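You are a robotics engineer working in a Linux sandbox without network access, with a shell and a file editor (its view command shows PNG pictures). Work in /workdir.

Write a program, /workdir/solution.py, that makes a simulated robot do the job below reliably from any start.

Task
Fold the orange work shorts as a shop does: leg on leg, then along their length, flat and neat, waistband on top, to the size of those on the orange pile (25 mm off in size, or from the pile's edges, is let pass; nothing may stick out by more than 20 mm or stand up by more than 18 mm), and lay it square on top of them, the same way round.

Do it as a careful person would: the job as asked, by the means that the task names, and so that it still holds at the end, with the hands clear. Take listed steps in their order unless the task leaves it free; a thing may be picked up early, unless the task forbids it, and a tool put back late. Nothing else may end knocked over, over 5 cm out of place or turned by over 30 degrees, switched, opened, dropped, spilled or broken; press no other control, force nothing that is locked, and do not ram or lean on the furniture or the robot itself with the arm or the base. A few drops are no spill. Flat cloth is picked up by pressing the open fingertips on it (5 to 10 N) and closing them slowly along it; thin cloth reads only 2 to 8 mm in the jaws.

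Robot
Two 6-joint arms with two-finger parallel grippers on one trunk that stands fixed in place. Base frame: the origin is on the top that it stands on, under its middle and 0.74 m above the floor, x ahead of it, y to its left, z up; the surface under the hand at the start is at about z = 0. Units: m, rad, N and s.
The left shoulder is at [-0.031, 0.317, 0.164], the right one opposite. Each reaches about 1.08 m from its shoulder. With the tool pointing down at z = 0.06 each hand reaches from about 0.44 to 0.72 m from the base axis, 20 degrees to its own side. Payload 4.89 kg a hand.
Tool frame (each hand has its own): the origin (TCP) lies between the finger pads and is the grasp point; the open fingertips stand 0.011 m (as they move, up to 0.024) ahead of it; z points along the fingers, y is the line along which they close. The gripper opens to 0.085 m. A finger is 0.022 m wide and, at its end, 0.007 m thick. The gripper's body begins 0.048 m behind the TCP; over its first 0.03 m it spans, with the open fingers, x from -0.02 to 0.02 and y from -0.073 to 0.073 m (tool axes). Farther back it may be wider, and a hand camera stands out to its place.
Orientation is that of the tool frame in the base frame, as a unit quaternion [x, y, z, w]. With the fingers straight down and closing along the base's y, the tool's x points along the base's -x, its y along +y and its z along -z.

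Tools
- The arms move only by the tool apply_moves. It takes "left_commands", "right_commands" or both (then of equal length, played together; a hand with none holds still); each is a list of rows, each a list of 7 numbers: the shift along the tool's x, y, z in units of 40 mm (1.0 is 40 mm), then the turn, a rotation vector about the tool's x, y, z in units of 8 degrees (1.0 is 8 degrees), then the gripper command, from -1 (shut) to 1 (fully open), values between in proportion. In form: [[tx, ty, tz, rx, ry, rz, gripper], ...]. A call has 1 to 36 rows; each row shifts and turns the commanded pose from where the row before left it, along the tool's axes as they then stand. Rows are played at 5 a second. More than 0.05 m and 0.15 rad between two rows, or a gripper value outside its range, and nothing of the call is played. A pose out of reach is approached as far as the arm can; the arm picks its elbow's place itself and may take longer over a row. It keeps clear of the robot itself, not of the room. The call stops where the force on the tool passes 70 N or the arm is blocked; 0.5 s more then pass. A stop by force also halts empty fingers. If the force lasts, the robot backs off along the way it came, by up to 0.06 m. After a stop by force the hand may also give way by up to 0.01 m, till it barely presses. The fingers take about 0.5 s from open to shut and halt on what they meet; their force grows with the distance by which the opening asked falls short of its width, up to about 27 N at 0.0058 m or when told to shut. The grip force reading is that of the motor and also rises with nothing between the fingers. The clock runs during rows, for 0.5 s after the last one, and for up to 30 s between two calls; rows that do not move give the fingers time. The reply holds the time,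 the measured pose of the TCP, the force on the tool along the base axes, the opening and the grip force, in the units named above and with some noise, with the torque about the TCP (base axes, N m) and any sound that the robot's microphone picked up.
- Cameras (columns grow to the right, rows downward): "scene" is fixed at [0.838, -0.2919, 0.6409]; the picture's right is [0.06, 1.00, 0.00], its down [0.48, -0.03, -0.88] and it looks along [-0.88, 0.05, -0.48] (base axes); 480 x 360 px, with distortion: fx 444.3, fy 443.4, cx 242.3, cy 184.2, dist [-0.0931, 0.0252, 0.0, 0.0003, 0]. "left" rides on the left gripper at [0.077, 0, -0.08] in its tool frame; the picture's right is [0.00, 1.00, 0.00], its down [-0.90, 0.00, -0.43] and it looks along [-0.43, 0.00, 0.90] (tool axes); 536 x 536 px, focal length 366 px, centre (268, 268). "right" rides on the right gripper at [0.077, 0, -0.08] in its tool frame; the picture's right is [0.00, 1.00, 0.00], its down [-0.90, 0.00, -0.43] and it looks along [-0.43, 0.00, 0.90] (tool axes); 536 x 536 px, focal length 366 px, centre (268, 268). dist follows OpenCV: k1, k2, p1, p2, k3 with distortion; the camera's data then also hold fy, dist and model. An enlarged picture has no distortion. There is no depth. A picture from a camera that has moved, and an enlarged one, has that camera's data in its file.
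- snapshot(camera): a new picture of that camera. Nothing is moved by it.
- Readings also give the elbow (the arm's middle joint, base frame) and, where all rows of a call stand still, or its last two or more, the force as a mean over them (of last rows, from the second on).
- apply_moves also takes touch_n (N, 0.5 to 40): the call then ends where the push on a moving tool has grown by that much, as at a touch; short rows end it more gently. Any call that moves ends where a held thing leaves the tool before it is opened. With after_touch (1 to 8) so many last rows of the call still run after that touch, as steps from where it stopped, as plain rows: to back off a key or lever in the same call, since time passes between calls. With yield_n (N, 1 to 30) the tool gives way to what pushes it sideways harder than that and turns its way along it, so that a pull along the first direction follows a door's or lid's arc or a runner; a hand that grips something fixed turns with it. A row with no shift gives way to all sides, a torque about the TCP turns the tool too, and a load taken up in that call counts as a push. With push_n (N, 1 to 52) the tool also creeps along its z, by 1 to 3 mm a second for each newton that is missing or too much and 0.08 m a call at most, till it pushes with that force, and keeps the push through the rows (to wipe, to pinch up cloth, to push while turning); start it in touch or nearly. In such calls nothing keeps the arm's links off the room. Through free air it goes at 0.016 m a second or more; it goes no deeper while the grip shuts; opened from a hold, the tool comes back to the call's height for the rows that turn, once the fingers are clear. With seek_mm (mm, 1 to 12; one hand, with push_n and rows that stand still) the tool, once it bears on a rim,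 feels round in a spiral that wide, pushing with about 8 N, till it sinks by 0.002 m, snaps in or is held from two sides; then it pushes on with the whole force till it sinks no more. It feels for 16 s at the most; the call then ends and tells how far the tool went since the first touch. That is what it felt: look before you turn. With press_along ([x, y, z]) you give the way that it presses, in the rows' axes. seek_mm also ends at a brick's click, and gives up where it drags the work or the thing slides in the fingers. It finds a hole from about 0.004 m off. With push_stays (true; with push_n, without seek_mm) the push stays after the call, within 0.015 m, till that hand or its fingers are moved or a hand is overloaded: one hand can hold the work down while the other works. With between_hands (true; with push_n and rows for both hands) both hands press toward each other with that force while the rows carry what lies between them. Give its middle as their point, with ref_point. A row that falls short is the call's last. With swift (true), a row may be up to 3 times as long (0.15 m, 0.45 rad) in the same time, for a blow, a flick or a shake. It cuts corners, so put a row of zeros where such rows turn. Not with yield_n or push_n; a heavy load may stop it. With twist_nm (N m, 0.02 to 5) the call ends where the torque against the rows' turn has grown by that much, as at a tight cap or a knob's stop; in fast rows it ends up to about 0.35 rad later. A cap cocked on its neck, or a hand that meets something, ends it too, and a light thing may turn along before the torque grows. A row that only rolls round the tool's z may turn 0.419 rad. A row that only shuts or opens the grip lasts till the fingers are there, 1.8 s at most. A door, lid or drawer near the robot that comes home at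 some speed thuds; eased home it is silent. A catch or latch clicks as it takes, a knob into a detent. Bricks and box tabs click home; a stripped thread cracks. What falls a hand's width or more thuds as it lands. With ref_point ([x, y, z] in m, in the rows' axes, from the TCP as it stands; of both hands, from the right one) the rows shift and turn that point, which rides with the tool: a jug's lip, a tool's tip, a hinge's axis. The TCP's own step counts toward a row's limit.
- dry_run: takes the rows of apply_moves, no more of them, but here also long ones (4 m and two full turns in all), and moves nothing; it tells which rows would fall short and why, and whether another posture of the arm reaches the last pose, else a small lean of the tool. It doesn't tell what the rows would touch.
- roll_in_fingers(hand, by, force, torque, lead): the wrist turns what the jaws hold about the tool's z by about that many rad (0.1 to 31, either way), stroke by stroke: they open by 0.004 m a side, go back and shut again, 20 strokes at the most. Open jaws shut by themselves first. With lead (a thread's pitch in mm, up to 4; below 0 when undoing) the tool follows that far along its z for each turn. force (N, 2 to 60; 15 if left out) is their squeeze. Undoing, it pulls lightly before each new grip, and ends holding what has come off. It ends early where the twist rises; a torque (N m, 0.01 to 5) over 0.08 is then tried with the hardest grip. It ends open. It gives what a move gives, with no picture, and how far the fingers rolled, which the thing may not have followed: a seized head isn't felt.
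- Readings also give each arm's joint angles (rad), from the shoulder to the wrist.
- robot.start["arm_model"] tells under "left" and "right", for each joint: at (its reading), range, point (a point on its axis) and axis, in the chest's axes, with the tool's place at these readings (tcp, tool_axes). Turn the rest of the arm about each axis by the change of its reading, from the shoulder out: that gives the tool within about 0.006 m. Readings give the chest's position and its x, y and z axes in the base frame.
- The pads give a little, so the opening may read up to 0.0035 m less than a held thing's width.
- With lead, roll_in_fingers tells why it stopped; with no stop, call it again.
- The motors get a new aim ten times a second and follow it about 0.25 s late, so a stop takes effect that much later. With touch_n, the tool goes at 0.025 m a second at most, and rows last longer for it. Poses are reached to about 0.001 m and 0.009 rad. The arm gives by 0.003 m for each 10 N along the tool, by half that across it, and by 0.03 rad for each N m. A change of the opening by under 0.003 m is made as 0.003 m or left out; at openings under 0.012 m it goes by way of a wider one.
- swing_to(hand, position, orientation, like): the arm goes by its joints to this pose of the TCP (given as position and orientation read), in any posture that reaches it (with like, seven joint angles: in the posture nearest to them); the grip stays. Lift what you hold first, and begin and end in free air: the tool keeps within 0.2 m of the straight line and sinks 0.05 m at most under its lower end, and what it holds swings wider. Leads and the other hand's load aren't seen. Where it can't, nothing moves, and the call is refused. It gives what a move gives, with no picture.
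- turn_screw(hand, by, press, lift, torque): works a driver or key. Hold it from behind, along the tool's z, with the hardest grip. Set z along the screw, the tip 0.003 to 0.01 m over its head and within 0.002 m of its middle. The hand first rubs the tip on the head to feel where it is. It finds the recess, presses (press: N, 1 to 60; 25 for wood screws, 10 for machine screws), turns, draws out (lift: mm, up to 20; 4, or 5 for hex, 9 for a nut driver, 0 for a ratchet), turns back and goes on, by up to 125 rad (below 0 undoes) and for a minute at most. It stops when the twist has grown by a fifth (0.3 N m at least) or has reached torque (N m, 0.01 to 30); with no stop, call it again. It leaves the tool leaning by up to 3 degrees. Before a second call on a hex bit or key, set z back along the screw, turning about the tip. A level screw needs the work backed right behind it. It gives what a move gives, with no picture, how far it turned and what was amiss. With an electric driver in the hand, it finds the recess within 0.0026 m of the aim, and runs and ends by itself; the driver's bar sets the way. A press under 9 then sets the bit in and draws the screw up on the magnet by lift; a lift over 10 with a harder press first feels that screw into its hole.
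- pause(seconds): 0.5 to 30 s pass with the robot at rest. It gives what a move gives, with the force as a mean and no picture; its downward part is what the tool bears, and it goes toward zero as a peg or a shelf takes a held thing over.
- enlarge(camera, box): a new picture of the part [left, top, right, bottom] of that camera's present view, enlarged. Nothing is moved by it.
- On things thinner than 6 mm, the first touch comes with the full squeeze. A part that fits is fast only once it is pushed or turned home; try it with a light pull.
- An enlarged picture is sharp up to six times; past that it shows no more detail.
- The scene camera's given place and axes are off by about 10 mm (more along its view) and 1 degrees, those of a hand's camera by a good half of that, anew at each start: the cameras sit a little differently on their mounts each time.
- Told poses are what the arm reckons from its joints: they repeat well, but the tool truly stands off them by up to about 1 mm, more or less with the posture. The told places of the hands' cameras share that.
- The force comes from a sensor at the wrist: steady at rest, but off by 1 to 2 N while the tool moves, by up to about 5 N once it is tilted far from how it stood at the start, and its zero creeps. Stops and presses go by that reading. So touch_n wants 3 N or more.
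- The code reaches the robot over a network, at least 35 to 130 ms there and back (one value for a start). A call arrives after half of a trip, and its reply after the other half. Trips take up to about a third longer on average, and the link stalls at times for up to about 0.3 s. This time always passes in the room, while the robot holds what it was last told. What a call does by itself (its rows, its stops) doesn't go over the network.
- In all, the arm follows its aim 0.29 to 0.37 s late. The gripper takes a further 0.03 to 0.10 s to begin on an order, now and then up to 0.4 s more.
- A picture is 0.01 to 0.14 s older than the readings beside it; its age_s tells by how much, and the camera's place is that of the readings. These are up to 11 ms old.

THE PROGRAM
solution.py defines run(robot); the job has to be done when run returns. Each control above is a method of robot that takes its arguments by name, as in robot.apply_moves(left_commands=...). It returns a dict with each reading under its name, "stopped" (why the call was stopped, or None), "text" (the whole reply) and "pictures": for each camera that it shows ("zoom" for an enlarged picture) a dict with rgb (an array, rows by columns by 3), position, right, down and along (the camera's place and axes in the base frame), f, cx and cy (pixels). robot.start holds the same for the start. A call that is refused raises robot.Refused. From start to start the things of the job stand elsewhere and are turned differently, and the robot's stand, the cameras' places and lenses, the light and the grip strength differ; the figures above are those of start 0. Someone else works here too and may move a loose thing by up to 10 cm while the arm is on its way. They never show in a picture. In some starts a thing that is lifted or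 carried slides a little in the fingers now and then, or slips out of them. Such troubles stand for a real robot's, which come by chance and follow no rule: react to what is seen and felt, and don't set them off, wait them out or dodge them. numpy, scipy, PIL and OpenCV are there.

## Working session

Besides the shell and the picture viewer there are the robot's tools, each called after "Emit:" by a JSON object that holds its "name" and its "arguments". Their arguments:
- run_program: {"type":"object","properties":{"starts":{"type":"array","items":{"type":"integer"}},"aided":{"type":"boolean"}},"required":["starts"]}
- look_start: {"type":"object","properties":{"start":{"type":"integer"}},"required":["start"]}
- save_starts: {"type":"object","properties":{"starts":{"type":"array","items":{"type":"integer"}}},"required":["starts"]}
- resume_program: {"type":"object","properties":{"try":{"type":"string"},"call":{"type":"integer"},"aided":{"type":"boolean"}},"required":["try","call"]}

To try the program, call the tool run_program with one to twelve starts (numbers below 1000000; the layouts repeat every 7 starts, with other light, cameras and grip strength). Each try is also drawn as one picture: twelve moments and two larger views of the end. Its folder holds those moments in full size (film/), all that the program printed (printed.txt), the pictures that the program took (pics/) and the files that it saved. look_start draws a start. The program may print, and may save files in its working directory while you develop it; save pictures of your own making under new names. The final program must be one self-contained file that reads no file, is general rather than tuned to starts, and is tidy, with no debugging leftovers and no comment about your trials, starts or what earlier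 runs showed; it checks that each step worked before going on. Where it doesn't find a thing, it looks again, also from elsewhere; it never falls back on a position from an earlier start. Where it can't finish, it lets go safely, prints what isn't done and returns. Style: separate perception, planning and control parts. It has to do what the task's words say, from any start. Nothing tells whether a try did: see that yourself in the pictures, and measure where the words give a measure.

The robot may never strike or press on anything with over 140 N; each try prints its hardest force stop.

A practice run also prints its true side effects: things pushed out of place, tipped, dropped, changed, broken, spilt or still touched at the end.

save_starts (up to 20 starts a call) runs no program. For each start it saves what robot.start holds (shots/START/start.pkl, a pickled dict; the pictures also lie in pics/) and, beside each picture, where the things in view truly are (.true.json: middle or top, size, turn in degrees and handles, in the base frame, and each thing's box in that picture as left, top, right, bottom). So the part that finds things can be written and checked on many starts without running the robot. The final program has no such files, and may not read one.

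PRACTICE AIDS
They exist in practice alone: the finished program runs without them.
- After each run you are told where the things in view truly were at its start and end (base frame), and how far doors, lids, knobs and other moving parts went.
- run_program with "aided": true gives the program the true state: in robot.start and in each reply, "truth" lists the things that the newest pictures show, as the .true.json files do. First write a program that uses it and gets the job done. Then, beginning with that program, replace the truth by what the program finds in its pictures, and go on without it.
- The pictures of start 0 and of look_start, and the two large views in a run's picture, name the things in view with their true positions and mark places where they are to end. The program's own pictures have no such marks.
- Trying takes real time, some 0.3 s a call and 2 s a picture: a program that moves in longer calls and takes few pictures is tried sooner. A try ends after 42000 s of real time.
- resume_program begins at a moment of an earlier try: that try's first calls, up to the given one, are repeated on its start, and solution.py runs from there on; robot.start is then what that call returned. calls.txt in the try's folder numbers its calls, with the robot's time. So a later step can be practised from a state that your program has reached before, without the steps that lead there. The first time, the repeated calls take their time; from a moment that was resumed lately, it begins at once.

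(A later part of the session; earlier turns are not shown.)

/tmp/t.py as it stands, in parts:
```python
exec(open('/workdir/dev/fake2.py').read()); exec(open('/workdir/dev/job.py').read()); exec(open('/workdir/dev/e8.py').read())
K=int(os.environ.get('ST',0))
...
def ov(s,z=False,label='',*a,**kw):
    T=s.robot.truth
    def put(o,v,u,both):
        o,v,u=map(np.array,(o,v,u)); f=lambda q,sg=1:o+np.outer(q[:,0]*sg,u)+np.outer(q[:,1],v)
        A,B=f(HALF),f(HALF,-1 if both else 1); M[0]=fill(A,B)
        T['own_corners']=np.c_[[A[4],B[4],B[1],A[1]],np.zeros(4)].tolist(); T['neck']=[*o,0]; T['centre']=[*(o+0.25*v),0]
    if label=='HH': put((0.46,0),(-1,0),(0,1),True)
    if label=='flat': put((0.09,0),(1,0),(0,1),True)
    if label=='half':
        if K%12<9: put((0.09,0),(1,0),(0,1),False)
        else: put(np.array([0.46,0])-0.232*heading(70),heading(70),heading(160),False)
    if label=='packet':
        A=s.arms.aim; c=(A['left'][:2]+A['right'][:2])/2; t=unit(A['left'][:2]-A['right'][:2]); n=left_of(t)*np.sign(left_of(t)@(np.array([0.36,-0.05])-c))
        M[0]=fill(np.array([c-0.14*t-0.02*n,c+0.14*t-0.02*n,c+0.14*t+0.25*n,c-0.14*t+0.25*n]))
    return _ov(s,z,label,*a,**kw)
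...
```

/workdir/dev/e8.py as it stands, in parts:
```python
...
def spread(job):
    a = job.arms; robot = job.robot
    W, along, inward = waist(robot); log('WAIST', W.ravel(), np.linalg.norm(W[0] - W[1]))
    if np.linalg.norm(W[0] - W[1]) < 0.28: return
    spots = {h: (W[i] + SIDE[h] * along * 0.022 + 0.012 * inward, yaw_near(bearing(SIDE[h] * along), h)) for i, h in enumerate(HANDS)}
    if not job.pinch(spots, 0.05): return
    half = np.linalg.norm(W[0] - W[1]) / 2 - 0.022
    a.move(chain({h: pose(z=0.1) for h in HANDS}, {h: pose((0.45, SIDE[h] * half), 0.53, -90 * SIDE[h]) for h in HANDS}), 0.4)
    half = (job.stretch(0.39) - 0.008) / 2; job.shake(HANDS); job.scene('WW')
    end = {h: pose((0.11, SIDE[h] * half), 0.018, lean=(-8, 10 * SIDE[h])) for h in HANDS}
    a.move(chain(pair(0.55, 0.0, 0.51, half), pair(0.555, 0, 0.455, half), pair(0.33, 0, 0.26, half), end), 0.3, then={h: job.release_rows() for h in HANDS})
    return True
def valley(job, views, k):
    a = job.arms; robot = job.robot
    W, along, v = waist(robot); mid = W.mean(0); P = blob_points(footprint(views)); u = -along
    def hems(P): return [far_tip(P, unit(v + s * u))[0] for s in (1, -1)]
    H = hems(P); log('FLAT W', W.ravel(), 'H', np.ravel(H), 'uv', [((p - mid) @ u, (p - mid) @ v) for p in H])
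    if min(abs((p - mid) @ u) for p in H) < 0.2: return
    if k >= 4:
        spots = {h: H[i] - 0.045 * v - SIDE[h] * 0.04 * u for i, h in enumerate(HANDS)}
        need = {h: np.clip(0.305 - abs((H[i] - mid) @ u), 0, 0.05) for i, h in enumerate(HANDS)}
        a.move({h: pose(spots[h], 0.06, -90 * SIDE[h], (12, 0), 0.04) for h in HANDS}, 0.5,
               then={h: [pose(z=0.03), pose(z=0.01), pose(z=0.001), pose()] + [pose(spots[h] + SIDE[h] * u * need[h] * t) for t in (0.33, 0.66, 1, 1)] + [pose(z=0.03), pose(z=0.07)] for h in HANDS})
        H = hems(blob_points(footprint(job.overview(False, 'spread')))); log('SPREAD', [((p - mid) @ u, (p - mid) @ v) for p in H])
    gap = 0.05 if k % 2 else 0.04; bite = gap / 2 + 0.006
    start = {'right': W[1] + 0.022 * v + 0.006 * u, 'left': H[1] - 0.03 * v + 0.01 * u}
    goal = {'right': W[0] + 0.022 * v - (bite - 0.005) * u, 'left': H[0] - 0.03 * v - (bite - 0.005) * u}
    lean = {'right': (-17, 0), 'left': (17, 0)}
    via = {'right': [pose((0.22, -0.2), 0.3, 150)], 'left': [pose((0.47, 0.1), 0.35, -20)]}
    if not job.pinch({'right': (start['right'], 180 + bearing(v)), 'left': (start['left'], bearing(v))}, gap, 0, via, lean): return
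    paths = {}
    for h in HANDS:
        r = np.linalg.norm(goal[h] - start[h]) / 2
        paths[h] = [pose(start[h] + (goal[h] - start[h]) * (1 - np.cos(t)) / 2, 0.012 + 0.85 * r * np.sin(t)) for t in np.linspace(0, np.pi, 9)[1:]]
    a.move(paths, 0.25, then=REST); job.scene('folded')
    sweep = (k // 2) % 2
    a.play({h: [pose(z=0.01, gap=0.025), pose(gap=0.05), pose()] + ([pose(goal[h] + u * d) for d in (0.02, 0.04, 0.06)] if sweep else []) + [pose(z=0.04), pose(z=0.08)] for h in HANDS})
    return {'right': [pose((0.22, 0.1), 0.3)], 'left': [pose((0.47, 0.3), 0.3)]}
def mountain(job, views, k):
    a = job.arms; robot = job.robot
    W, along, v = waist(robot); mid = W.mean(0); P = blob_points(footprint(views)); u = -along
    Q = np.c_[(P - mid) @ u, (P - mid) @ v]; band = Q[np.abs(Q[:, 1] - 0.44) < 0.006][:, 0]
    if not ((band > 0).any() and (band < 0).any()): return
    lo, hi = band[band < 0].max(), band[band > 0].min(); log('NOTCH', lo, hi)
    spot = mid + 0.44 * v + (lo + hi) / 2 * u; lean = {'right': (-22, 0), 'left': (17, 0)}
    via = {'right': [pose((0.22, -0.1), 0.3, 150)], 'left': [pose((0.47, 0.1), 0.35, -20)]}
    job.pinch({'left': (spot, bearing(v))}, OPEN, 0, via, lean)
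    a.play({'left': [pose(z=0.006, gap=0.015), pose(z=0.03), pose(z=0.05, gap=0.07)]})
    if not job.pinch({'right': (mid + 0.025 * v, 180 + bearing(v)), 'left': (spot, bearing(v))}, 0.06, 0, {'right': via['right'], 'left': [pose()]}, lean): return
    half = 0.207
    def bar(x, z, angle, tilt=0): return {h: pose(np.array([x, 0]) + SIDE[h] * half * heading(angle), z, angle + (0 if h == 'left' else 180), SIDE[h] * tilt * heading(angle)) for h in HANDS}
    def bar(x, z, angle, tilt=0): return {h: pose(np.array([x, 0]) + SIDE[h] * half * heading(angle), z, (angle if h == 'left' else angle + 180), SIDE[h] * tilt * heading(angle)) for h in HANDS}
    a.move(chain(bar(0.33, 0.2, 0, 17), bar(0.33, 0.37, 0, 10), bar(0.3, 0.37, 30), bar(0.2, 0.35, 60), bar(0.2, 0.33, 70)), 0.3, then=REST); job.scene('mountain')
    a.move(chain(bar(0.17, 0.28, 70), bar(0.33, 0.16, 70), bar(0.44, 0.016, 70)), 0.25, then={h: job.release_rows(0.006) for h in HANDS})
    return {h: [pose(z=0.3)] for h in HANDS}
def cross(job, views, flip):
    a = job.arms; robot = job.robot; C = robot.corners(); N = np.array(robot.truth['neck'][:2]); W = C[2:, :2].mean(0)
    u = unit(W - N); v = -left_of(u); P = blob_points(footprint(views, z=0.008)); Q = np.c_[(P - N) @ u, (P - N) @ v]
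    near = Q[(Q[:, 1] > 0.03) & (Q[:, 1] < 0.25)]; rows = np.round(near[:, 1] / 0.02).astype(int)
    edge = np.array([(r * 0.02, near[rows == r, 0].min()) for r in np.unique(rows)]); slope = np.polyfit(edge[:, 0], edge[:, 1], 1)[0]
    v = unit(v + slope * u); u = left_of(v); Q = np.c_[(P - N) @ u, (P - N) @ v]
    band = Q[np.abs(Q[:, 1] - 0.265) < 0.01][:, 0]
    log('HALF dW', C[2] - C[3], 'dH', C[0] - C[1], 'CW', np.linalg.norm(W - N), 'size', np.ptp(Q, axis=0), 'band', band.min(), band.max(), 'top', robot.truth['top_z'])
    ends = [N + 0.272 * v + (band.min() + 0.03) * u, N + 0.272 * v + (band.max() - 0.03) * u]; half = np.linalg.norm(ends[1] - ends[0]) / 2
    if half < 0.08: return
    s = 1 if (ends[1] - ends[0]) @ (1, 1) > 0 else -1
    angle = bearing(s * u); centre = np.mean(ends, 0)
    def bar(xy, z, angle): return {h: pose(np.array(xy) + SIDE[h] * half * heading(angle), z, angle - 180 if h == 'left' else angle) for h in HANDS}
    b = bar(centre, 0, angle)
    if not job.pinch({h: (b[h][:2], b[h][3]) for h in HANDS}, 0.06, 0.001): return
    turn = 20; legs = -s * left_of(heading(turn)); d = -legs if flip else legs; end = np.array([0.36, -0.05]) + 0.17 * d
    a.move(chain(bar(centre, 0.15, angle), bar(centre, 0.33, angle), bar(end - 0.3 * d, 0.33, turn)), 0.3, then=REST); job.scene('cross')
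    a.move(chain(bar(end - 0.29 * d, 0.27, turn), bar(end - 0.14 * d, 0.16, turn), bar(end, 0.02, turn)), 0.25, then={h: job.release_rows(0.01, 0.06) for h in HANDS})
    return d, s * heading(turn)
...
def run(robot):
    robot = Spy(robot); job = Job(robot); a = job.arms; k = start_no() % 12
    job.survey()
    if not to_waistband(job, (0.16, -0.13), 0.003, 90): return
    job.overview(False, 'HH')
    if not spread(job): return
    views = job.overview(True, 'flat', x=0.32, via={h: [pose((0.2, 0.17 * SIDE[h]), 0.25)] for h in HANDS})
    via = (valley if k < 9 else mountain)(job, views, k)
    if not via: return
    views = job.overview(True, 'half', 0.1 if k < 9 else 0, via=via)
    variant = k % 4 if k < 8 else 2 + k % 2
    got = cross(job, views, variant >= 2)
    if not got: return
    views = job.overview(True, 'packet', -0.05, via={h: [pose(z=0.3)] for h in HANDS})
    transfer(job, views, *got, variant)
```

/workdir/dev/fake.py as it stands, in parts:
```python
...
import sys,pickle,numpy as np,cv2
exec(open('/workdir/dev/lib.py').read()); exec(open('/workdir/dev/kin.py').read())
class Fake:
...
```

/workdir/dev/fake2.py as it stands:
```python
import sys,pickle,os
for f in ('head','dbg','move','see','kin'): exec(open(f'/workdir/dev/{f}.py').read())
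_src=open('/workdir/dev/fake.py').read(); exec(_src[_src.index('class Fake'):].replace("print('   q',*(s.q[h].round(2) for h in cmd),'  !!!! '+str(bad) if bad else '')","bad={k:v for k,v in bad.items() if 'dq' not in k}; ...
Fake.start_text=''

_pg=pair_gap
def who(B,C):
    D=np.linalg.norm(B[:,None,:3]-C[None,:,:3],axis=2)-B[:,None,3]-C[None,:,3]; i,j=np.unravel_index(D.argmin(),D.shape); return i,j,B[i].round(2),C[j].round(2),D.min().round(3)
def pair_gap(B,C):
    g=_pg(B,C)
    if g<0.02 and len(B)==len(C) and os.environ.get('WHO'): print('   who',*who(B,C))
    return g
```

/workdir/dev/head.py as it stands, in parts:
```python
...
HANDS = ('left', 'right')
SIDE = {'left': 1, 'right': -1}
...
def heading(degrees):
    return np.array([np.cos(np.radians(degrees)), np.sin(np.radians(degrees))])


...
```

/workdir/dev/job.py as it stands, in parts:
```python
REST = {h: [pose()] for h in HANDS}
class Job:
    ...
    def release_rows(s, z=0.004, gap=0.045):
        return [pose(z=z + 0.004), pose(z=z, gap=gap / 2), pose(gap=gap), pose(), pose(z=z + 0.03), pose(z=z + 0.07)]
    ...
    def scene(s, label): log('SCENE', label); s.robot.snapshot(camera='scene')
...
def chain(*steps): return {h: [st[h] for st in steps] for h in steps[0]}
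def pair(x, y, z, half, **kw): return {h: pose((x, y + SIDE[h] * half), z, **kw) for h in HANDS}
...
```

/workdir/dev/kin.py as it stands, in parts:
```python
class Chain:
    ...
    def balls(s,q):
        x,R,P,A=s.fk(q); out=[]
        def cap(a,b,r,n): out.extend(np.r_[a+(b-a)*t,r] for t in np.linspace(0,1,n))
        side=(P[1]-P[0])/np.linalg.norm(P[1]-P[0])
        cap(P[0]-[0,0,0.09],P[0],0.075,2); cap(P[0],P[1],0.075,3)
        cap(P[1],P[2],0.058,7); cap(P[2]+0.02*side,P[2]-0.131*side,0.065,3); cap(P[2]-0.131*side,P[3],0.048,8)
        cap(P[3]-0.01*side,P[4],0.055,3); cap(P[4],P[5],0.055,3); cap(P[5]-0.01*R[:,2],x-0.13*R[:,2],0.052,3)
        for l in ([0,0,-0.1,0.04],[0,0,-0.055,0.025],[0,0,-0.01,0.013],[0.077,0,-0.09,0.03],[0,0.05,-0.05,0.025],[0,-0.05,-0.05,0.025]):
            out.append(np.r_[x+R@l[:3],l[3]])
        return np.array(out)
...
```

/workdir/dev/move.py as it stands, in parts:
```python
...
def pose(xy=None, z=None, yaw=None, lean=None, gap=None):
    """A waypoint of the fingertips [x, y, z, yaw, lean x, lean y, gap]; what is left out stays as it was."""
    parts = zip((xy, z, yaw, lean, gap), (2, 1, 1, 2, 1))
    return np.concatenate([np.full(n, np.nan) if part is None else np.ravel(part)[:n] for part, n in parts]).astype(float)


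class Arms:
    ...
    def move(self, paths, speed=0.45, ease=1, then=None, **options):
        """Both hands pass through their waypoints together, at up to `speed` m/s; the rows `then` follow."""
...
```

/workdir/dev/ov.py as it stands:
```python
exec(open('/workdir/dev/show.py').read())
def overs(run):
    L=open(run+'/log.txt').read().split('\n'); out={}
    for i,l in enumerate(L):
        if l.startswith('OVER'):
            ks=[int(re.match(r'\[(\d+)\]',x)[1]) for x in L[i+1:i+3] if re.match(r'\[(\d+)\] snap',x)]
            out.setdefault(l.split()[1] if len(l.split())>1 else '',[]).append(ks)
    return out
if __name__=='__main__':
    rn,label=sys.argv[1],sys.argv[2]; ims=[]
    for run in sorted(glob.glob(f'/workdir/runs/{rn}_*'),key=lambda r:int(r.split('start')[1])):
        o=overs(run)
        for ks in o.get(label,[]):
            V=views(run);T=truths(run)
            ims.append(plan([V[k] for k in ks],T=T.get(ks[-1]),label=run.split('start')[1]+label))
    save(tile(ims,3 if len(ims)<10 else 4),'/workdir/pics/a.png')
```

```bash
cd /workdir; cut -c1-200 runs/012_start0/log.txt
```

```text
[1] t=1.2 (2 rows 1.2s, real 5) | l [ 0.385 -0.046  0.421] F[-0.3, 0.0, -0.5] g85.1 | r [ 0.381 -0.478  0.421] F[-0.2, 0.3, -0.2] g85.1  
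[2] t=3.7 (8 rows 2.5s, real 10) | l [0.469 0.201 0.361] F[-0.1, -0.4, -0.5] g85.1 | r [ 0.249 -0.199  0.362] F[-0.3, 0.3, 0.2] g85.1  
[3] t=5.2 (4 rows 1.5s, real 7) | l [0.513 0.101 0.305] F[-0.3, 0.8, 0.4] g0.0 | r [0.147 0.02  0.227] F[-0.2, 0.4, 0.5] g0.0  
0.11 0 (-17, 0) 0.13 every row is in reach
0.11 0 (-17, 0) 0.16 every row is in reach
0.11 0 (-17, 0) 0.19 every row is in reach
0.11 0 (-17, 0) 0.22 left hand would fall short: row 8 (row 8: the arm would meet the other arm; short by 0.034 m and 0.0 rad; another posture of the arm reaches the last pose)
0.11 0 (-25, 0) 0.13 every row is in reach
0.11 0 (-25, 0) 0.16 every row is in reach
0.11 0 (-25, 0) 0.19 every row is in reach
0.11 0 (-25, 0) 0.22 left hand would fall short: row 8 (row 8: the arm would meet the other arm; short by 0.03 m and 0.0 rad; another posture of the arm reaches the last pose)
0.11 0 (-17, 15) 0.13 every row is in reach
0.11 0 (-17, 15) 0.16 every row is in reach
0.11 0 (-17, 15) 0.19 every row is in reach
0.11 0 (-17, 15) 0.22 left hand would fall short: row 8 (row 8: the arm would meet the other arm; short by 0.023 m and 0.0 rad; another posture of the arm reaches the last pose)
0.11 15 (-17, 0) 0.13 every row is in reach
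0.11 15 (-17, 0) 0.16 every row is in reach
0.11 15 (-17, 0) 0.19 every row is in reach
0.11 15 (-17, 0) 0.22 left hand would fall short: row 8 (row 8: the arm would meet the other arm; short by 0.019 m and 0.017 rad; another posture of the arm reaches the last pose)
0.11 15 (-25, 0) 0.13 every row is in reach
0.11 15 (-25, 0) 0.16 every row is in reach
0.11 15 (-25, 0) 0.19 every row is in reach
0.11 15 (-25, 0) 0.22 every row is in reach
0.11 15 (-17, 15) 0.13 every row is in reach
0.11 15 (-17, 15) 0.16 every row is in reach
0.11 15 (-17, 15) 0.19 every row is in reach
0.11 15 (-17, 15) 0.22 every row is in reach
0.14 0 (-17, 0) 0.13 every row is in reach
0.14 0 (-17, 0) 0.16 every row is in reach
0.14 0 (-17, 0) 0.19 every row is in reach
0.14 0 (-17, 0) 0.22 left hand would fall short: row 8 (row 8: the arm would meet the other arm; short by 0.019 m and 0.0 rad; another posture of the arm reaches the last pose)
0.14 0 (-25, 0) 0.13 every row is in reach
0.14 0 (-25, 0) 0.16 every row is in reach
0.14 0 (-25, 0) 0.19 every row is in reach
0.14 0 (-25, 0) 0.22 every row is in reach
0.14 0 (-17, 15) 0.13 every row is in reach
0.14 0 (-17, 15) 0.16 every row is in reach
0.14 0 (-17, 15) 0.19 every row is in reach
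0.14 0 (-17, 15) 0.22 every row is in reach
0.14 15 (-17, 0) 0.13 every row is in reach
0.14 15 (-17, 0) 0.16 every row is in reach
0.14 15 (-17, 0) 0.19 every row is in reach
0.14 15 (-17, 0) 0.22 every row is in reach
0.14 15 (-25, 0) 0.13 every row is in reach
0.14 15 (-25, 0) 0.16 every row is in reach
0.14 15 (-25, 0) 0.19 every row is in reach
0.14 15 (-25, 0) 0.22 every row is in reach
0.14 15 (-17, 15) 0.13 every row is in reach
0.14 15 (-17, 15) 0.16 every row is in reach
0.14 15 (-17, 15) 0.19 every row is in reach
0.14 15 (-17, 15) 0.22 every row is in reach
```

```bash
cd /workdir; python3 - <<'E'
s=open('dev/e8.py').read()
s=s.replace("end = {h: pose((0.11, SIDE[h] * half), 0.018, lean=(-8, 10 * SIDE[h])) for h in HANDS}","end = {h: pose((0.11, SIDE[h] * half - 0.01), 0.018, lean=(-8, 10 * SIDE[h])) for h in HANDS}")
s=s.replace("pair(0.55, 0.0, 0.51, half), pair(0.555, 0, 0.455, half), pair(0.33, 0, 0.26, half)","pair(0.55, -0.01, 0.51, half), pair(0.555, -0.01, 0.455, half), pair(0.33, -0.01, 0.26, half)")
s=s.replace("pose(spots[h], 0.06, -90 * SIDE[h], (12, 0), 0.04)","pose(spots[h], 0.06, -90 * SIDE[h], (18, 0), 0.0)")
s=s.replace("0.012 + 0.85 * r * np.sin(t)) for t","0.012 + 0.85 * r * np.sin(t), lean=(lean[h][0] * 1.2, 12 * t / np.pi)) for t")
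s=s.replace("turn = 20; legs","turn = 10; legs").replace("end = np.array([0.36, -0.05]) + 0.17 * d","end = np.array([0.345, -0.04]) + 0.17 * d")
s=s.replace("""    def bar(x, z, angle, tilt=0): return {h: pose(np.array([x, 0]) + SIDE[h] * half * heading(angle), z, angle + (0 if h == 'left' else 180), SIDE[h] * tilt * heading(angle)) for h in HANDS}
""","")
open('dev/e8.py','w').write(s)
s=open('dev/kin.py').read().replace("cap(P[0],P[1],0.075,3)","cap(P[0],P[1],0.05,3)"); open('dev/kin.py','w').write(s)
E
for k in 0 1 2 3 6 7 9 10; do for P in "[0.207,-0.688] -77" "[0.077,-0.68] -100"; do set -- $P; echo "== $k $P"; P=$1 Y=$2 ST=$k python3 /tmp/t.py 2>&1 | cut -c1-150 | grep -A1 -E '!!!|Error|yaw' | grep -v '^--' | sed 's/F\[0.0, 0.0, 0.0\]//g' | tr '\n' ' ' | sed 's/  !!!!/\n/g'; echo; done; done
```

```text
== 0 [0.207,-0.688] -77

 {'l.wall': (0.0, 9)} [43] t=71.5 (16 rows 71.5s, real 0) | l [ 0.474 -0.19   0.099]  g60.0 | r [ 0.275 -0.225  0.099]  g60.0   
 {'l.wall': (0.0, 0)} [44] t=73.6 (8 rows 2.1s, real 0) | l [0.35  0.1   0.461]  g85.0 | r [ 0.35  -0.2    0.461]  g85.0   
== 0 [0.077,-0.68] -100

 {'l.wall': (0.0, 9)} [43] t=71.5 (16 rows 71.5s, real 0) | l [ 0.474 -0.19   0.099]  g60.0 | r [ 0.275 -0.225  0.099]  g60.0   
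 {'l.wall': (0.0, 0)} [44] t=73.6 (8 rows 2.1s, real 0) | l [0.35  0.1   0.461]  g85.0 | r [ 0.35  -0.2    0.461]  g85.0   
== 1 [0.207,-0.688] -77

 {'l.wall': (0.0, 9)} [43] t=71.5 (16 rows 71.5s, real 0) | l [ 0.474 -0.19   0.099]  g60.0 | r [ 0.275 -0.225  0.099]  g60.0   
 {'l.wall': (0.0, 0)} [44] t=73.6 (8 rows 2.1s, real 0) | l [0.35  0.1   0.461]  g85.0 | r [ 0.35  -0.2    0.461]  g85.0   
== 1 [0.077,-0.68] -100

 {'l.wall': (0.0, 9)} [43] t=71.5 (16 rows 71.5s, real 0) | l [ 0.474 -0.19   0.099]  g60.0 | r [ 0.275 -0.225  0.099]  g60.0   
 {'l.wall': (0.0, 0)} [44] t=73.6 (8 rows 2.1s, real 0) | l [0.35  0.1   0.461]  g85.0 | r [ 0.35  -0.2    0.461]  g85.0   
== 2 [0.207,-0.688] -77

 {'pair': (0.004, 7)} [36] t=59.3 (8 rows 59.3s, real 0) | l [0.531 0.318 0.108]  g50.0 | r [0.119 0.225 0.108]  g50.0   
== 2 [0.077,-0.68] -100

 {'pair': (0.004, 7)} [36] t=59.3 (8 rows 59.3s, real 0) | l [0.531 0.318 0.108]  g50.0 | r [0.119 0.225 0.108]  g50.0   
== 3 [0.207,-0.688] -77

 {'pair': (0.006, 7)} [36] t=59.3 (8 rows 59.3s, real 0) | l [0.531 0.312 0.108]  g50.0 | r [0.119 0.22  0.108]  g50.0   
== 3 [0.077,-0.68] -100

 {'pair': (0.006, 7)} [36] t=59.3 (8 rows 59.3s, real 0) | l [0.531 0.312 0.108]  g50.0 | r [0.119 0.22  0.108]  g50.0   
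== 6 [0.207,-0.688] -77

 {'l.wall': (0.007, 5), 'r.wall': (0.007, 5)} [33] t=52.5 (16 rows 52.5s, real 0) | l [0.516 0.265 0.092]  g3.0 | r [ 0.516 -0.265  0.092]  g3.0   
 {'pair': (0.004, 7)} [40] t=64.7 (8 rows 64.7s, real 0) | l [0.531 0.317 0.108]  g50.0 | r [0.119 0.225 0.108]  g50.0   
== 6 [0.077,-0.68] -100

 {'l.wall': (0.007, 5), 'r.wall': (0.007, 5)} [33] t=52.5 (16 rows 52.5s, real 0) | l [0.516 0.265 0.092]  g3.0 | r [ 0.516 -0.265  0.092]  g3.0   
 {'pair': (0.004, 7)} [40] t=64.7 (8 rows 64.7s, real 0) | l [0.531 0.317 0.108]  g50.0 | r [0.119 0.225 0.108]  g50.0   
== 7 [0.207,-0.688] -77

 {'l.wall': (0.007, 5), 'r.wall': (0.007, 5)} [33] t=52.5 (16 rows 52.5s, real 0) | l [0.516 0.265 0.092]  g3.0 | r [ 0.516 -0.265  0.092]  g3.0   
 {'pair': (0.007, 7)} [40] t=64.7 (8 rows 64.7s, real 0) | l [0.531 0.312 0.108]  g50.0 | r [0.119 0.22  0.108]  g50.0   
== 7 [0.077,-0.68] -100

 {'l.wall': (0.007, 5), 'r.wall': (0.007, 5)} [33] t=52.5 (16 rows 52.5s, real 0) | l [0.516 0.265 0.092]  g3.0 | r [ 0.516 -0.265  0.092]  g3.0   
 {'pair': (0.007, 7)} [40] t=64.7 (8 rows 64.7s, real 0) | l [0.531 0.312 0.108]  g50.0 | r [0.119 0.22  0.108]  g50.0   
== 9 [0.207,-0.688] -77

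 {'r.reach': (-0.191, 13)} [36] t=61.0 (15 rows 3.5s, real 0) | l [0.271 0.195 0.354]  g3.0 | r [ 0.129 -0.194  0.354]  g3.0   AssertionError: [-0.26  -0.163  0.522  0.006 -0.001 -4.566 -1.   ] 
== 9 [0.077,-0.68] -100

 {'r.reach': (-0.191, 13)} [36] t=61.0 (15 rows 3.5s, real 0) | l [0.271 0.195 0.354]  g3.0 | r [ 0.129 -0.194  0.354]  g3.0   AssertionError: [-0.26  -0.163  0.522  0.006 -0.001 -4.566 -1.   ] 
== 10 [0.207,-0.688] -77

 {'r.reach': (-0.191, 13)} [36] t=61.0 (15 rows 3.5s, real 0) | l [0.271 0.195 0.354]  g3.0 | r [ 0.129 -0.194  0.354]  g3.0   AssertionError: [-0.26  -0.163  0.522  0.006 -0.001 -4.566 -1.   ] 
== 10 [0.077,-0.68] -100

 {'r.reach': (-0.191, 13)} [36] t=61.0 (15 rows 3.5s, real 0) | l [0.271 0.195 0.354]  g3.0 | r [ 0.129 -0.194  0.354]  g3.0   AssertionError: [-0.26  -0.163  0.522  0.006 -0.001 -4.566 -1.   ] 
```

```bash
cd /workdir; python3 - <<'E'
s=open('dev/e8.py').read()
i=s.index("    half = 0.207\n"); j=s.index("    return {h: [pose(z=0.3)] for h in HANDS}")
s=s[:i]+'''    xs = {h: a.aim[h][0] for h in HANDS}
    def bar(y, z): return {h: pose((xs[h] + (0.008 if h == 'left' else 0), y), z) for h in HANDS}
    a.move(chain(bar(0.0, 0.2), bar(0.03, 0.34), bar(0.16, 0.33)), 0.3, then=REST); job.scene('mountain')
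    a.move(chain(bar(0.165, 0.27), bar(0.01, 0.16), bar(-0.14, 0.016)), 0.25, then={h: job.release_rows(0.006) for h in HANDS})
    return {'right': [pose((0.22, -0.14), 0.3)], 'left': [pose((0.47, -0.05), 0.3)]}
'''+s[j+len("    return {h: [pose(z=0.3)] for h in HANDS}\n"):]
s=s.replace("np.array([0.345, -0.04])","np.array([0.325, -0.035])").replace("variant = k % 4 if k < 8 else 2 + k % 2","variant = (k + k // 4) % 4").replace("(18, 0), 0.0)","(21, 0), 0.0)")
open('dev/e8.py','w').write(s)
s=open('/tmp/t.py').read().replace("put(np.array([0.46,0])-0.232*heading(70),heading(70),heading(160),False)","put((0.09,-0.16),(1,0),(0,1),False)"); open('/tmp/t.py','w').write(s)
E
for k in 0 1 2 3 5 9 10 11; do for P in "[0.207,-0.688] -77" "[0.077,-0.68] -100"; do set -- $P; echo -n "== $k $P"; P=$1 Y=$2 ST=$k python3 /tmp/t.py 2>&1 | cut -c1-150 | grep -A1 -E '!!!|Error|yaw' | grep -v '^--' | sed 's/F\[0.0, 0.0, 0.0\]//g' | tr '\n' ' ' | sed 's/  !!!!/\n/g'; echo; done; done; cat dev/head.py dev/dbg.py dev/move.py dev/see.py dev/job.py dev/e8.py > solution.py; cp /tmp/t.py dev/t8.py
```

```text
== 0 [0.207,-0.688] -77
== 0 [0.077,-0.68] -100
== 1 [0.207,-0.688] -77
== 1 [0.077,-0.68] -100
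== 2 [0.207,-0.688] -77
 {'pair': (0.004, 7)} [36] t=59.3 (8 rows 59.3s, real 0) | l [0.531 0.318 0.108]  g50.0 | r [0.119 0.225 0.108]  g50.0   
== 2 [0.077,-0.68] -100
 {'pair': (0.004, 7)} [36] t=59.3 (8 rows 59.3s, real 0) | l [0.531 0.318 0.108]  g50.0 | r [0.119 0.225 0.108]  g50.0   
== 3 [0.207,-0.688] -77
 {'pair': (0.006, 7)} [36] t=59.3 (8 rows 59.3s, real 0) | l [0.531 0.312 0.108]  g50.0 | r [0.119 0.22  0.108]  g50.0   
== 3 [0.077,-0.68] -100
 {'pair': (0.006, 7)} [36] t=59.3 (8 rows 59.3s, real 0) | l [0.531 0.312 0.108]  g50.0 | r [0.119 0.22  0.108]  g50.0   
== 5 [0.207,-0.688] -77
 {'l.wall': (0.011, 5), 'r.wall': (0.011, 5)} [33] t=52.5 (16 rows 52.5s, real 0) | l [0.515 0.265 0.092]  g3.0 | r [ 0.515 -0.265  0.092]  g3.0   
== 5 [0.077,-0.68] -100
 {'l.wall': (0.011, 5), 'r.wall': (0.011, 5)} [33] t=52.5 (16 rows 52.5s, real 0) | l [0.515 0.265 0.092]  g3.0 | r [ 0.515 -0.265  0.092]  g3.0   
== 9 [0.207,-0.688] -77
== 9 [0.077,-0.68] -100
== 10 [0.207,-0.688] -77
== 10 [0.077,-0.68] -100
== 11 [0.207,-0.688] -77
== 11 [0.077,-0.68] -100
```

Emit:
{"name": "run_program", "arguments": {"starts": [48,49,50,51,52,53,54,55,56,57,58,59], "aided": true}}

```text
start 48: the program ran to its end; ended at 40 s after 23 calls; force stops 0; side effects: none; picture: runs/013_start48/film.png
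truly, at the start (base frame, m): orange work shorts middle [0.077, -0.173, 0.03], its own corners (two of the hem, then the upper outer ends) [[0.02, -0.175, 0.001], [0.109, -0.068, 0.002], [0.053, -0.143, 0.029], [0.187, -0.122, 0.002]], the middle of its top edge [0.156, -0.108, 0.002], 22% lying open
truly, at the end (base frame, m): orange work shorts middle [0.167, -0.053, 0.017], its own corners (two of the hem, then the upper outer ends) [[0.141, -0.284, 0.005], [0.123, 0.333, 0.011], [0.076, -0.062, 0.005], [0.042, -0.258, 0.017]], the middle of its top edge [0.204, -0.191, 0.004], 36% lying open

start 49: the program ran to its end; ended at 112 s after 83 calls; force stops 0; side effects: none; picture: runs/013_start49/film.png
truly, at the start (base frame, m): orange work shorts middle [0.077, -0.173, 0.03], its own corners (two of the hem, then the upper outer ends) [[0.02, -0.175, 0.001], [0.109, -0.068, 0.002], [0.053, -0.143, 0.029], [0.187, -0.122, 0.002]], the middle of its top edge [0.156, -0.108, 0.002], 22% lying open
truly, at the end (base frame, m): orange work shorts middle [0.199, -0.68, 0.045], its own corners (two of the hem, then the upper outer ends) [[0.206, -0.685, 0.034], [0.257, -0.83, 0.029], [0.368, -0.743, 0.021], [0.351, -0.708, 0.039]], the middle of its top edge [0.36, -0.561, 0.01], 28% lying open

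start 50: the program ran to its end; ended at 109 s after 83 calls; force stops 0; side effects: none; picture: runs/013_start50/film.png
truly, at the start (base frame, m): orange work shorts middle [0.077, -0.173, 0.03], its own corners (two of the hem, then the upper outer ends) [[0.02, -0.175, 0.001], [0.109, -0.068, 0.002], [0.053, -0.143, 0.029], [0.187, -0.122, 0.002]], the middle of its top edge [0.156, -0.108, 0.002], 22% lying open
truly, at the end (base frame, m): orange work shorts middle [0.063, -0.657, 0.049], its own corners (two of the hem, then the upper outer ends) [[0.091, -0.661, 0.033], [0.174, -0.757, 0.043], [0.179, -0.729, 0.046], [0.202, -0.721, 0.061]], the middle of its top edge [0.224, -0.56, 0.03], 27% lying open

start 51: the program ran to its end; ended at 38 s after 23 calls; force stops 0; side effects: none; picture: runs/013_start51/film.png
truly, at the start (base frame, m): orange work shorts middle [0.077, -0.173, 0.03], its own corners (two of the hem, then the upper outer ends) [[0.02, -0.175, 0.001], [0.109, -0.068, 0.002], [0.053, -0.143, 0.029], [0.187, -0.122, 0.002]], the middle of its top edge [0.156, -0.108, 0.002], 22% lying open; folded orange shorts middle [0.135, -0.678, 0.024], turned -81.0 degrees; folded orange shorts middle [0.12, -0.688, 0.008], turned -84.0 degrees
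truly, at the end (base frame, m): orange work shorts middle [0.413, -0.231, 0.016], its own corners (two of the hem, then the upper outer ends) [[0.125, -0.186, 0.002], [0.59, -0.186, -0.124], [0.381, -0.231, 0.003], [0.458, -0.281, 0.004]], the middle of its top edge [0.515, -0.326, 0.007], 31% lying open

start 52: the program ran to its end; ended at 112 s after 97 calls; force stops 0; side effects: none; picture: runs/013_start52/film.png
truly, at the start (base frame, m): orange work shorts middle [0.077, -0.173, 0.03], its own corners (two of the hem, then the upper outer ends) [[0.02, -0.175, 0.001], [0.109, -0.068, 0.002], [0.053, -0.143, 0.029], [0.187, -0.122, 0.002]], the middle of its top edge [0.156, -0.108, 0.002], 22% lying open
truly, at the end (base frame, m): orange work shorts middle [0.089, -0.708, 0.049], its own corners (two of the hem, then the upper outer ends) [[0.126, -0.742, 0.038], [0.11, -0.831, 0.045], [0.232, -0.807, 0.049], [0.218, -0.783, 0.061]], the middle of its top edge [0.274, -0.629, 0.041], 26% lying open

start 53: the program ran to its end; ended at 58 s after 42 calls; force stops 0; side effects: none; picture: runs/013_start53/film.png
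truly, at the start (base frame, m): orange work shorts middle [0.077, -0.173, 0.03], its own corners (two of the hem, then the upper outer ends) [[0.02, -0.175, 0.001], [0.109, -0.068, 0.002], [0.053, -0.143, 0.029], [0.187, -0.122, 0.002]], the middle of its top edge [0.156, -0.108, 0.002], 22% lying open; folded orange shorts middle [0.206, -0.673, 0.024], turned -77.0 degrees; folded orange shorts middle [0.192, -0.682, 0.008], turned -79.0 degrees
truly, at the end (base frame, m): orange work shorts middle [0.324, -0.006, 0.009], its own corners (two of the hem, then the upper outer ends) [[0.484, -0.191, 0.009], [0.556, 0.26, 0.009], [0.194, 0.213, 0.024], [0.092, -0.116, 0.031]], the middle of its top edge [0.118, 0.044, 0.015], 78% lying open

start 54: the program ran to its end; ended at 110 s after 92 calls; force stops 0; side effects: none; picture: runs/013_start54/film.png
truly, at the start (base frame, m): orange work shorts middle [0.077, -0.173, 0.03], its own corners (two of the hem, then the upper outer ends) [[0.02, -0.175, 0.001], [0.109, -0.068, 0.002], [0.053, -0.143, 0.029], [0.187, -0.122, 0.002]], the middle of its top edge [0.156, -0.108, 0.002], 22% lying open
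truly, at the end (base frame, m): orange work shorts middle [0.162, -0.656, 0.045], its own corners (two of the hem, then the upper outer ends) [[0.077, -0.742, 0.046], [0.282, -0.513, 0.001], [0.298, -0.462, 0.002], [0.246, -0.696, 0.05]], the middle of its top edge [0.272, -0.619, 0.005], 28% lying open

start 55: the program ran to its end; ended at 116 s after 92 calls; force stops 0; side effects: none; picture: runs/013_start55/film.png
truly, at the start (base frame, m): orange work shorts middle [0.077, -0.173, 0.03], its own corners (two of the hem, then the upper outer ends) [[0.02, -0.175, 0.001], [0.109, -0.068, 0.002], [0.053, -0.143, 0.029], [0.187, -0.122, 0.002]], the middle of its top edge [0.156, -0.108, 0.002], 22% lying open; folded orange shorts middle [0.077, -0.68, 0.024], turned -88.0 degrees; folded orange shorts middle [0.058, -0.694, 0.008], turned -90.0 degrees
truly, at the end (base frame, m): orange work shorts middle [0.074, -0.685, 0.046], its own corners (two of the hem, then the upper outer ends) [[0.109, -0.868, 0.001], [0.141, -0.799, 0.046], [0.235, -0.685, 0.033], [0.232, -0.733, 0.046]], the middle of its top edge [0.22, -0.564, 0.058], 30% lying open

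start 56: the program ran to its end; ended at 109 s after 97 calls; force stops 0; side effects: none; picture: runs/013_start56/film.png
truly, at the start (base frame, m): orange work shorts middle [0.077, -0.173, 0.03], its own corners (two of the hem, then the upper outer ends) [[0.02, -0.175, 0.001], [0.109, -0.068, 0.002], [0.053, -0.143, 0.029], [0.187, -0.122, 0.002]], the middle of its top edge [0.156, -0.108, 0.002], 22% lying open; folded orange shorts middle [0.207, -0.688, 0.024], turned -84.0 degrees
truly, at the end (base frame, m): orange work shorts middle [0.245, -0.673, 0.054], its own corners (two of the hem, then the upper outer ends) [[0.363, -0.74, 0.064], [0.34, -0.583, 0.036], [0.358, -0.673, 0.016], [0.368, -0.742, 0.001]], the middle of its top edge [0.321, -0.593, 0.07], 21% lying open

start 57: the simulator could not run this start; take another

start 58: the program ran to its end; ended at 69 s after 47 calls; force stops 0; side effects: ws shorts is still touched; picture: runs/013_start58/film.png
truly, at the start (base frame, m): orange work shorts middle [0.077, -0.173, 0.03], its own corners (two of the hem, then the upper outer ends) [[0.02, -0.175, 0.001], [0.109, -0.068, 0.002], [0.053, -0.143, 0.029], [0.187, -0.122, 0.002]], the middle of its top edge [0.156, -0.108, 0.002], 22% lying open; folded orange shorts middle [0.135, -0.678, 0.024], turned -81.0 degrees
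truly, at the end (base frame, m): orange work shorts middle [0.314, -0.032, 0.006], its own corners (two of the hem, then the upper outer ends) [[0.539, -0.19, 0.006], [0.558, 0.247, 0.004], [0.09, 0.128, 0.017], [0.084, -0.184, 0.029]], the middle of its top edge [0.079, -0.02, 0.027], 83% lying open

start 59: the program ran to its end; ended at 112 s after 99 calls; force stops 0; side effects: none; picture: runs/013_start59/film.png
truly, at the start (base frame, m): orange work shorts middle [0.077, -0.173, 0.03], its own corners (two of the hem, then the upper outer ends) [[0.02, -0.175, 0.001], [0.109, -0.068, 0.002], [0.053, -0.143, 0.029], [0.187, -0.122, 0.002]], the middle of its top edge [0.156, -0.108, 0.002], 22% lying open
truly, at the end (base frame, m): orange work shorts middle [0.131, -0.702, 0.051], its own corners (two of the hem, then the upper outer ends) [[0.272, -0.665, 0.001], [0.202, -0.852, 0.007], [0.268, -0.744, 0.041], [0.267, -0.62, 0.053]], the middle of its top edge [0.228, -0.608, 0.033], 23% lying open
```

```bash
cd /workdir; for d in runs/013_*; do echo "== $d"; grep -E '^(TIP|SPAN|WAIST|FLAT|SPREAD|NOTCH|HALF|PACKET|yaw)' $d/log.txt | sed 's/np.float64//g; s/\([0-9]\.[0-9][0-9][0-9]\)[0-9]*/\1/g' | tr '\n' ';'; echo; grep -E 'reach|stopped' $d/log.txt | grep -v 'changed by as' | cut -c1-260; done; python3 dev/ov.py 013 flat
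```

```text
== runs/013_start48
TIP [ 0.409 -0.187] -95 H1 0.016;TIP [0.496 0.15 ] 116 H0 0.018;WAIST [ 0.076 -0.062  0.042 -0.258] 0.198;
== runs/013_start49
TIP [ 0.436 -0.181] -97 H1 0.016;TIP [0.239 0.135] 65 H0 0.02;WAIST [ 0.477  0.177  0.474 -0.184] 0.361;SPAN 0.333;FLAT W [ 0.136  0.213  0.08  -0.132] H [ 0.552  0.19   0.515 -0.271] uv [((0.218), (0.414)), ((-0.242), (0.451))];HALF dW [ 0.013  0.037 -0.006] dH [ 0.019 -0.074  0.003] CW 0.152 size [0.301 0.48 ] band -0.015 0.255 top 0.038;PACKET 0.331 0.298 top 0.046;
[44] t=71.4 (15 rows 3.0s, real 72) | l [0.507 0.084 0.172] F[-0.4, 0.7, 0.1] g6.8 | r [0.15  0.104 0.146] F[-0.4, -0.8, 0.8] g5.5  right hand out of reach, approached as far as the arm can: row 10 (row 10: the arm would meet the other arm; short by 0.018 m an
== runs/013_start50
TIP [ 0.401 -0.193] -95 H1 0.015;TIP [0.333 0.107] 90 H0 0.016;WAIST [ 0.46   0.18   0.459 -0.168] 0.348;SPAN 0.328;FLAT W [ 0.091  0.164  0.093 -0.18 ] H [ 0.541  0.226  0.514 -0.236] uv [((0.231), (0.450)), ((-0.230), (0.420))];HALF dW [ 0.007 -0.005 -0.017] dH [ 0.016 -0.062  0.008] CW 0.161 size [0.277 0.49 ] band -0.016 0.223 top 0.042;PACKET 0.299 0.272 top 0.054;
== runs/013_start51
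TIP [ 0.42  -0.183] -97 H1 0.016;TIP [ 0.358 -0.041] 87 H0 0.023;WAIST [ 0.381 -0.231  0.458 -0.281] 0.091;
[15] t=26.1 (23 rows 4.2s, real 105) | l [0.355 0.382 0.477] F[0.7, -0.8, 1.0] g0.0 | r [ 0.371 -0.178  0.391] F[0.1, -0.6, -0.7] g84.8 stopped in row 18 (left hand): the held thing left the tool; the comma 
== runs/013_start52
TIP [ 0.443 -0.207] -99 H1 0.017;TIP [0.331 0.125] 87 H0 0.025;WAIST [ 0.452  0.147  0.432 -0.217] 0.364;SPAN 0.336;FLAT W [ 0.144  0.221  0.077 -0.133] H [ 0.564  0.199  0.503 -0.347] uv [((0.236), (0.417)), ((-0.310), (0.458))];SPREAD [((0.289), (0.408)), ((-0.305), (0.454))];HALF dW [-0.008  0.018 -0.01 ] dH [0.041 0.011 0.018] CW 0.165 size [0.332 0.47 ] band -0.002 0.305 top 0.041;PACKET 0.370 0.294 top 0.046;
== runs/013_start53
TIP [ 0.393 -0.191] -95 H1 0.016;TIP [0.318 0.135] 87 W3 0.056;WAIST [ 0.472  0.172  0.473 -0.156] 0.328;SPAN 0.306;FLAT W [ 0.194  0.213  0.092 -0.116] H [ 0.557  0.259  0.522 -0.234] uv [((0.323), (0.332)), ((-0.158), (0.445))];
== runs/013_start54
TIP [ 0.405 -0.203] -97 H1 0.016;TIP [0.36  0.139] 96 H0 0.022;WAIST [ 0.479  0.138  0.449 -0.221] 0.360;SPAN 0.337;FLAT W [ 0.116  0.193  0.075 -0.155] H [ 0.538  0.25   0.517 -0.286] uv [((0.280), (0.412)), ((-0.253), (0.454))];SPREAD [((0.292), (0.413)), ((-0.312), (0.449))];HALF dW [ 0.02   0.006 -0.028] dH [-0.015 -0.003  0.01 ] CW 0.162 size [0.311 0.475] band -0.003 0.236 top 0.043;PACKET 0.380 0.324 top 0.05;
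== runs/013_start55
TIP [ 0.442 -0.183] -97 H1 0.014;TIP [0.312 0.109] 89 H0 0.016;WAIST [ 0.466  0.177  0.464 -0.183] 0.360;SPAN 0.33;FLAT W [ 0.113  0.199  0.084 -0.144] H [ 0.534  0.246  0.536 -0.265] uv [((0.254), (0.415)), ((-0.254), (0.460))];SPREAD [((0.322), (0.416)), ((-0.315), (0.447))];HALF dW [ 0.02  -0.014 -0.017] dH [-0.01   0.005  0.012] CW 0.158 size [0.338 0.466] band -0.008 0.261 top 0.039;PACKET 0.360 0.312 top 0.049;
[53] t=78.2 (8 rows 2.5s, real 53) | l [0.506 0.345 0.107] F[0.1, -0.3, -0.7] g50.3 | r [0.146 0.226 0.074] F[1.7, -1.0, -0.3] g50.0  right hand out of reach, approached as far as the arm can: row 8 (row 8: the arm would meet the other arm; short by 0.032 m an
== runs/013_start56
TIP [ 0.409 -0.195] -97 H1 0.017;TIP [0.265 0.135] 71 H0 0.019;WAIST [ 0.467  0.177  0.476 -0.185] 0.362;SPAN 0.342;FLAT W [ 0.084  0.175  0.107 -0.196] H [ 0.531  0.31   0.56  -0.23 ] uv [((0.293), (0.454)), ((-0.247), (0.449))];SPREAD [((0.301), (0.454)), ((-0.293), (0.449))];HALF dW [ 0.022 -0.016 -0.029] dH [-0.031 -0.042  0.007] CW 0.146 size [0.269 0.482] band -0.021 0.216 top 0.041;PACKET 0.402 0.345 top 0.037;
== runs/013_start58
TIP [ 0.422 -0.199] -100 H1 0.017;TIP [0.339 0.107] 92 H0 0.016;WAIST [ 0.463  0.186  0.461 -0.147] 0.333;SPAN 0.304;NOTCH -0.054 0.033;
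== runs/013_start59
TIP [ 0.424 -0.187] -96 H1 0.016;TIP [0.325 0.113] 92 H0 0.016;WAIST [ 0.45   0.141  0.401 -0.223] 0.367;SPAN 0.337;NOTCH -0.017 0.076;HALF dW [-0.042  0.005  0.017] dH [ 0.176 -0.099  0.008] CW 0.165 size [0.357 0.521] band -0.002 0.294 top 0.037;PACKET 0.424 0.310 top 0.048;
```

View /workdir/pics/a.png

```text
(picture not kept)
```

```bash
cd /workdir; python3 dev/ov.py 013 spread; cp pics/a.png pics/c.png; python3 dev/ov.py 013 half; cp pics/a.png pics/b.png; python3 dev/ov.py 013 packet
```

```text
(no output)
```

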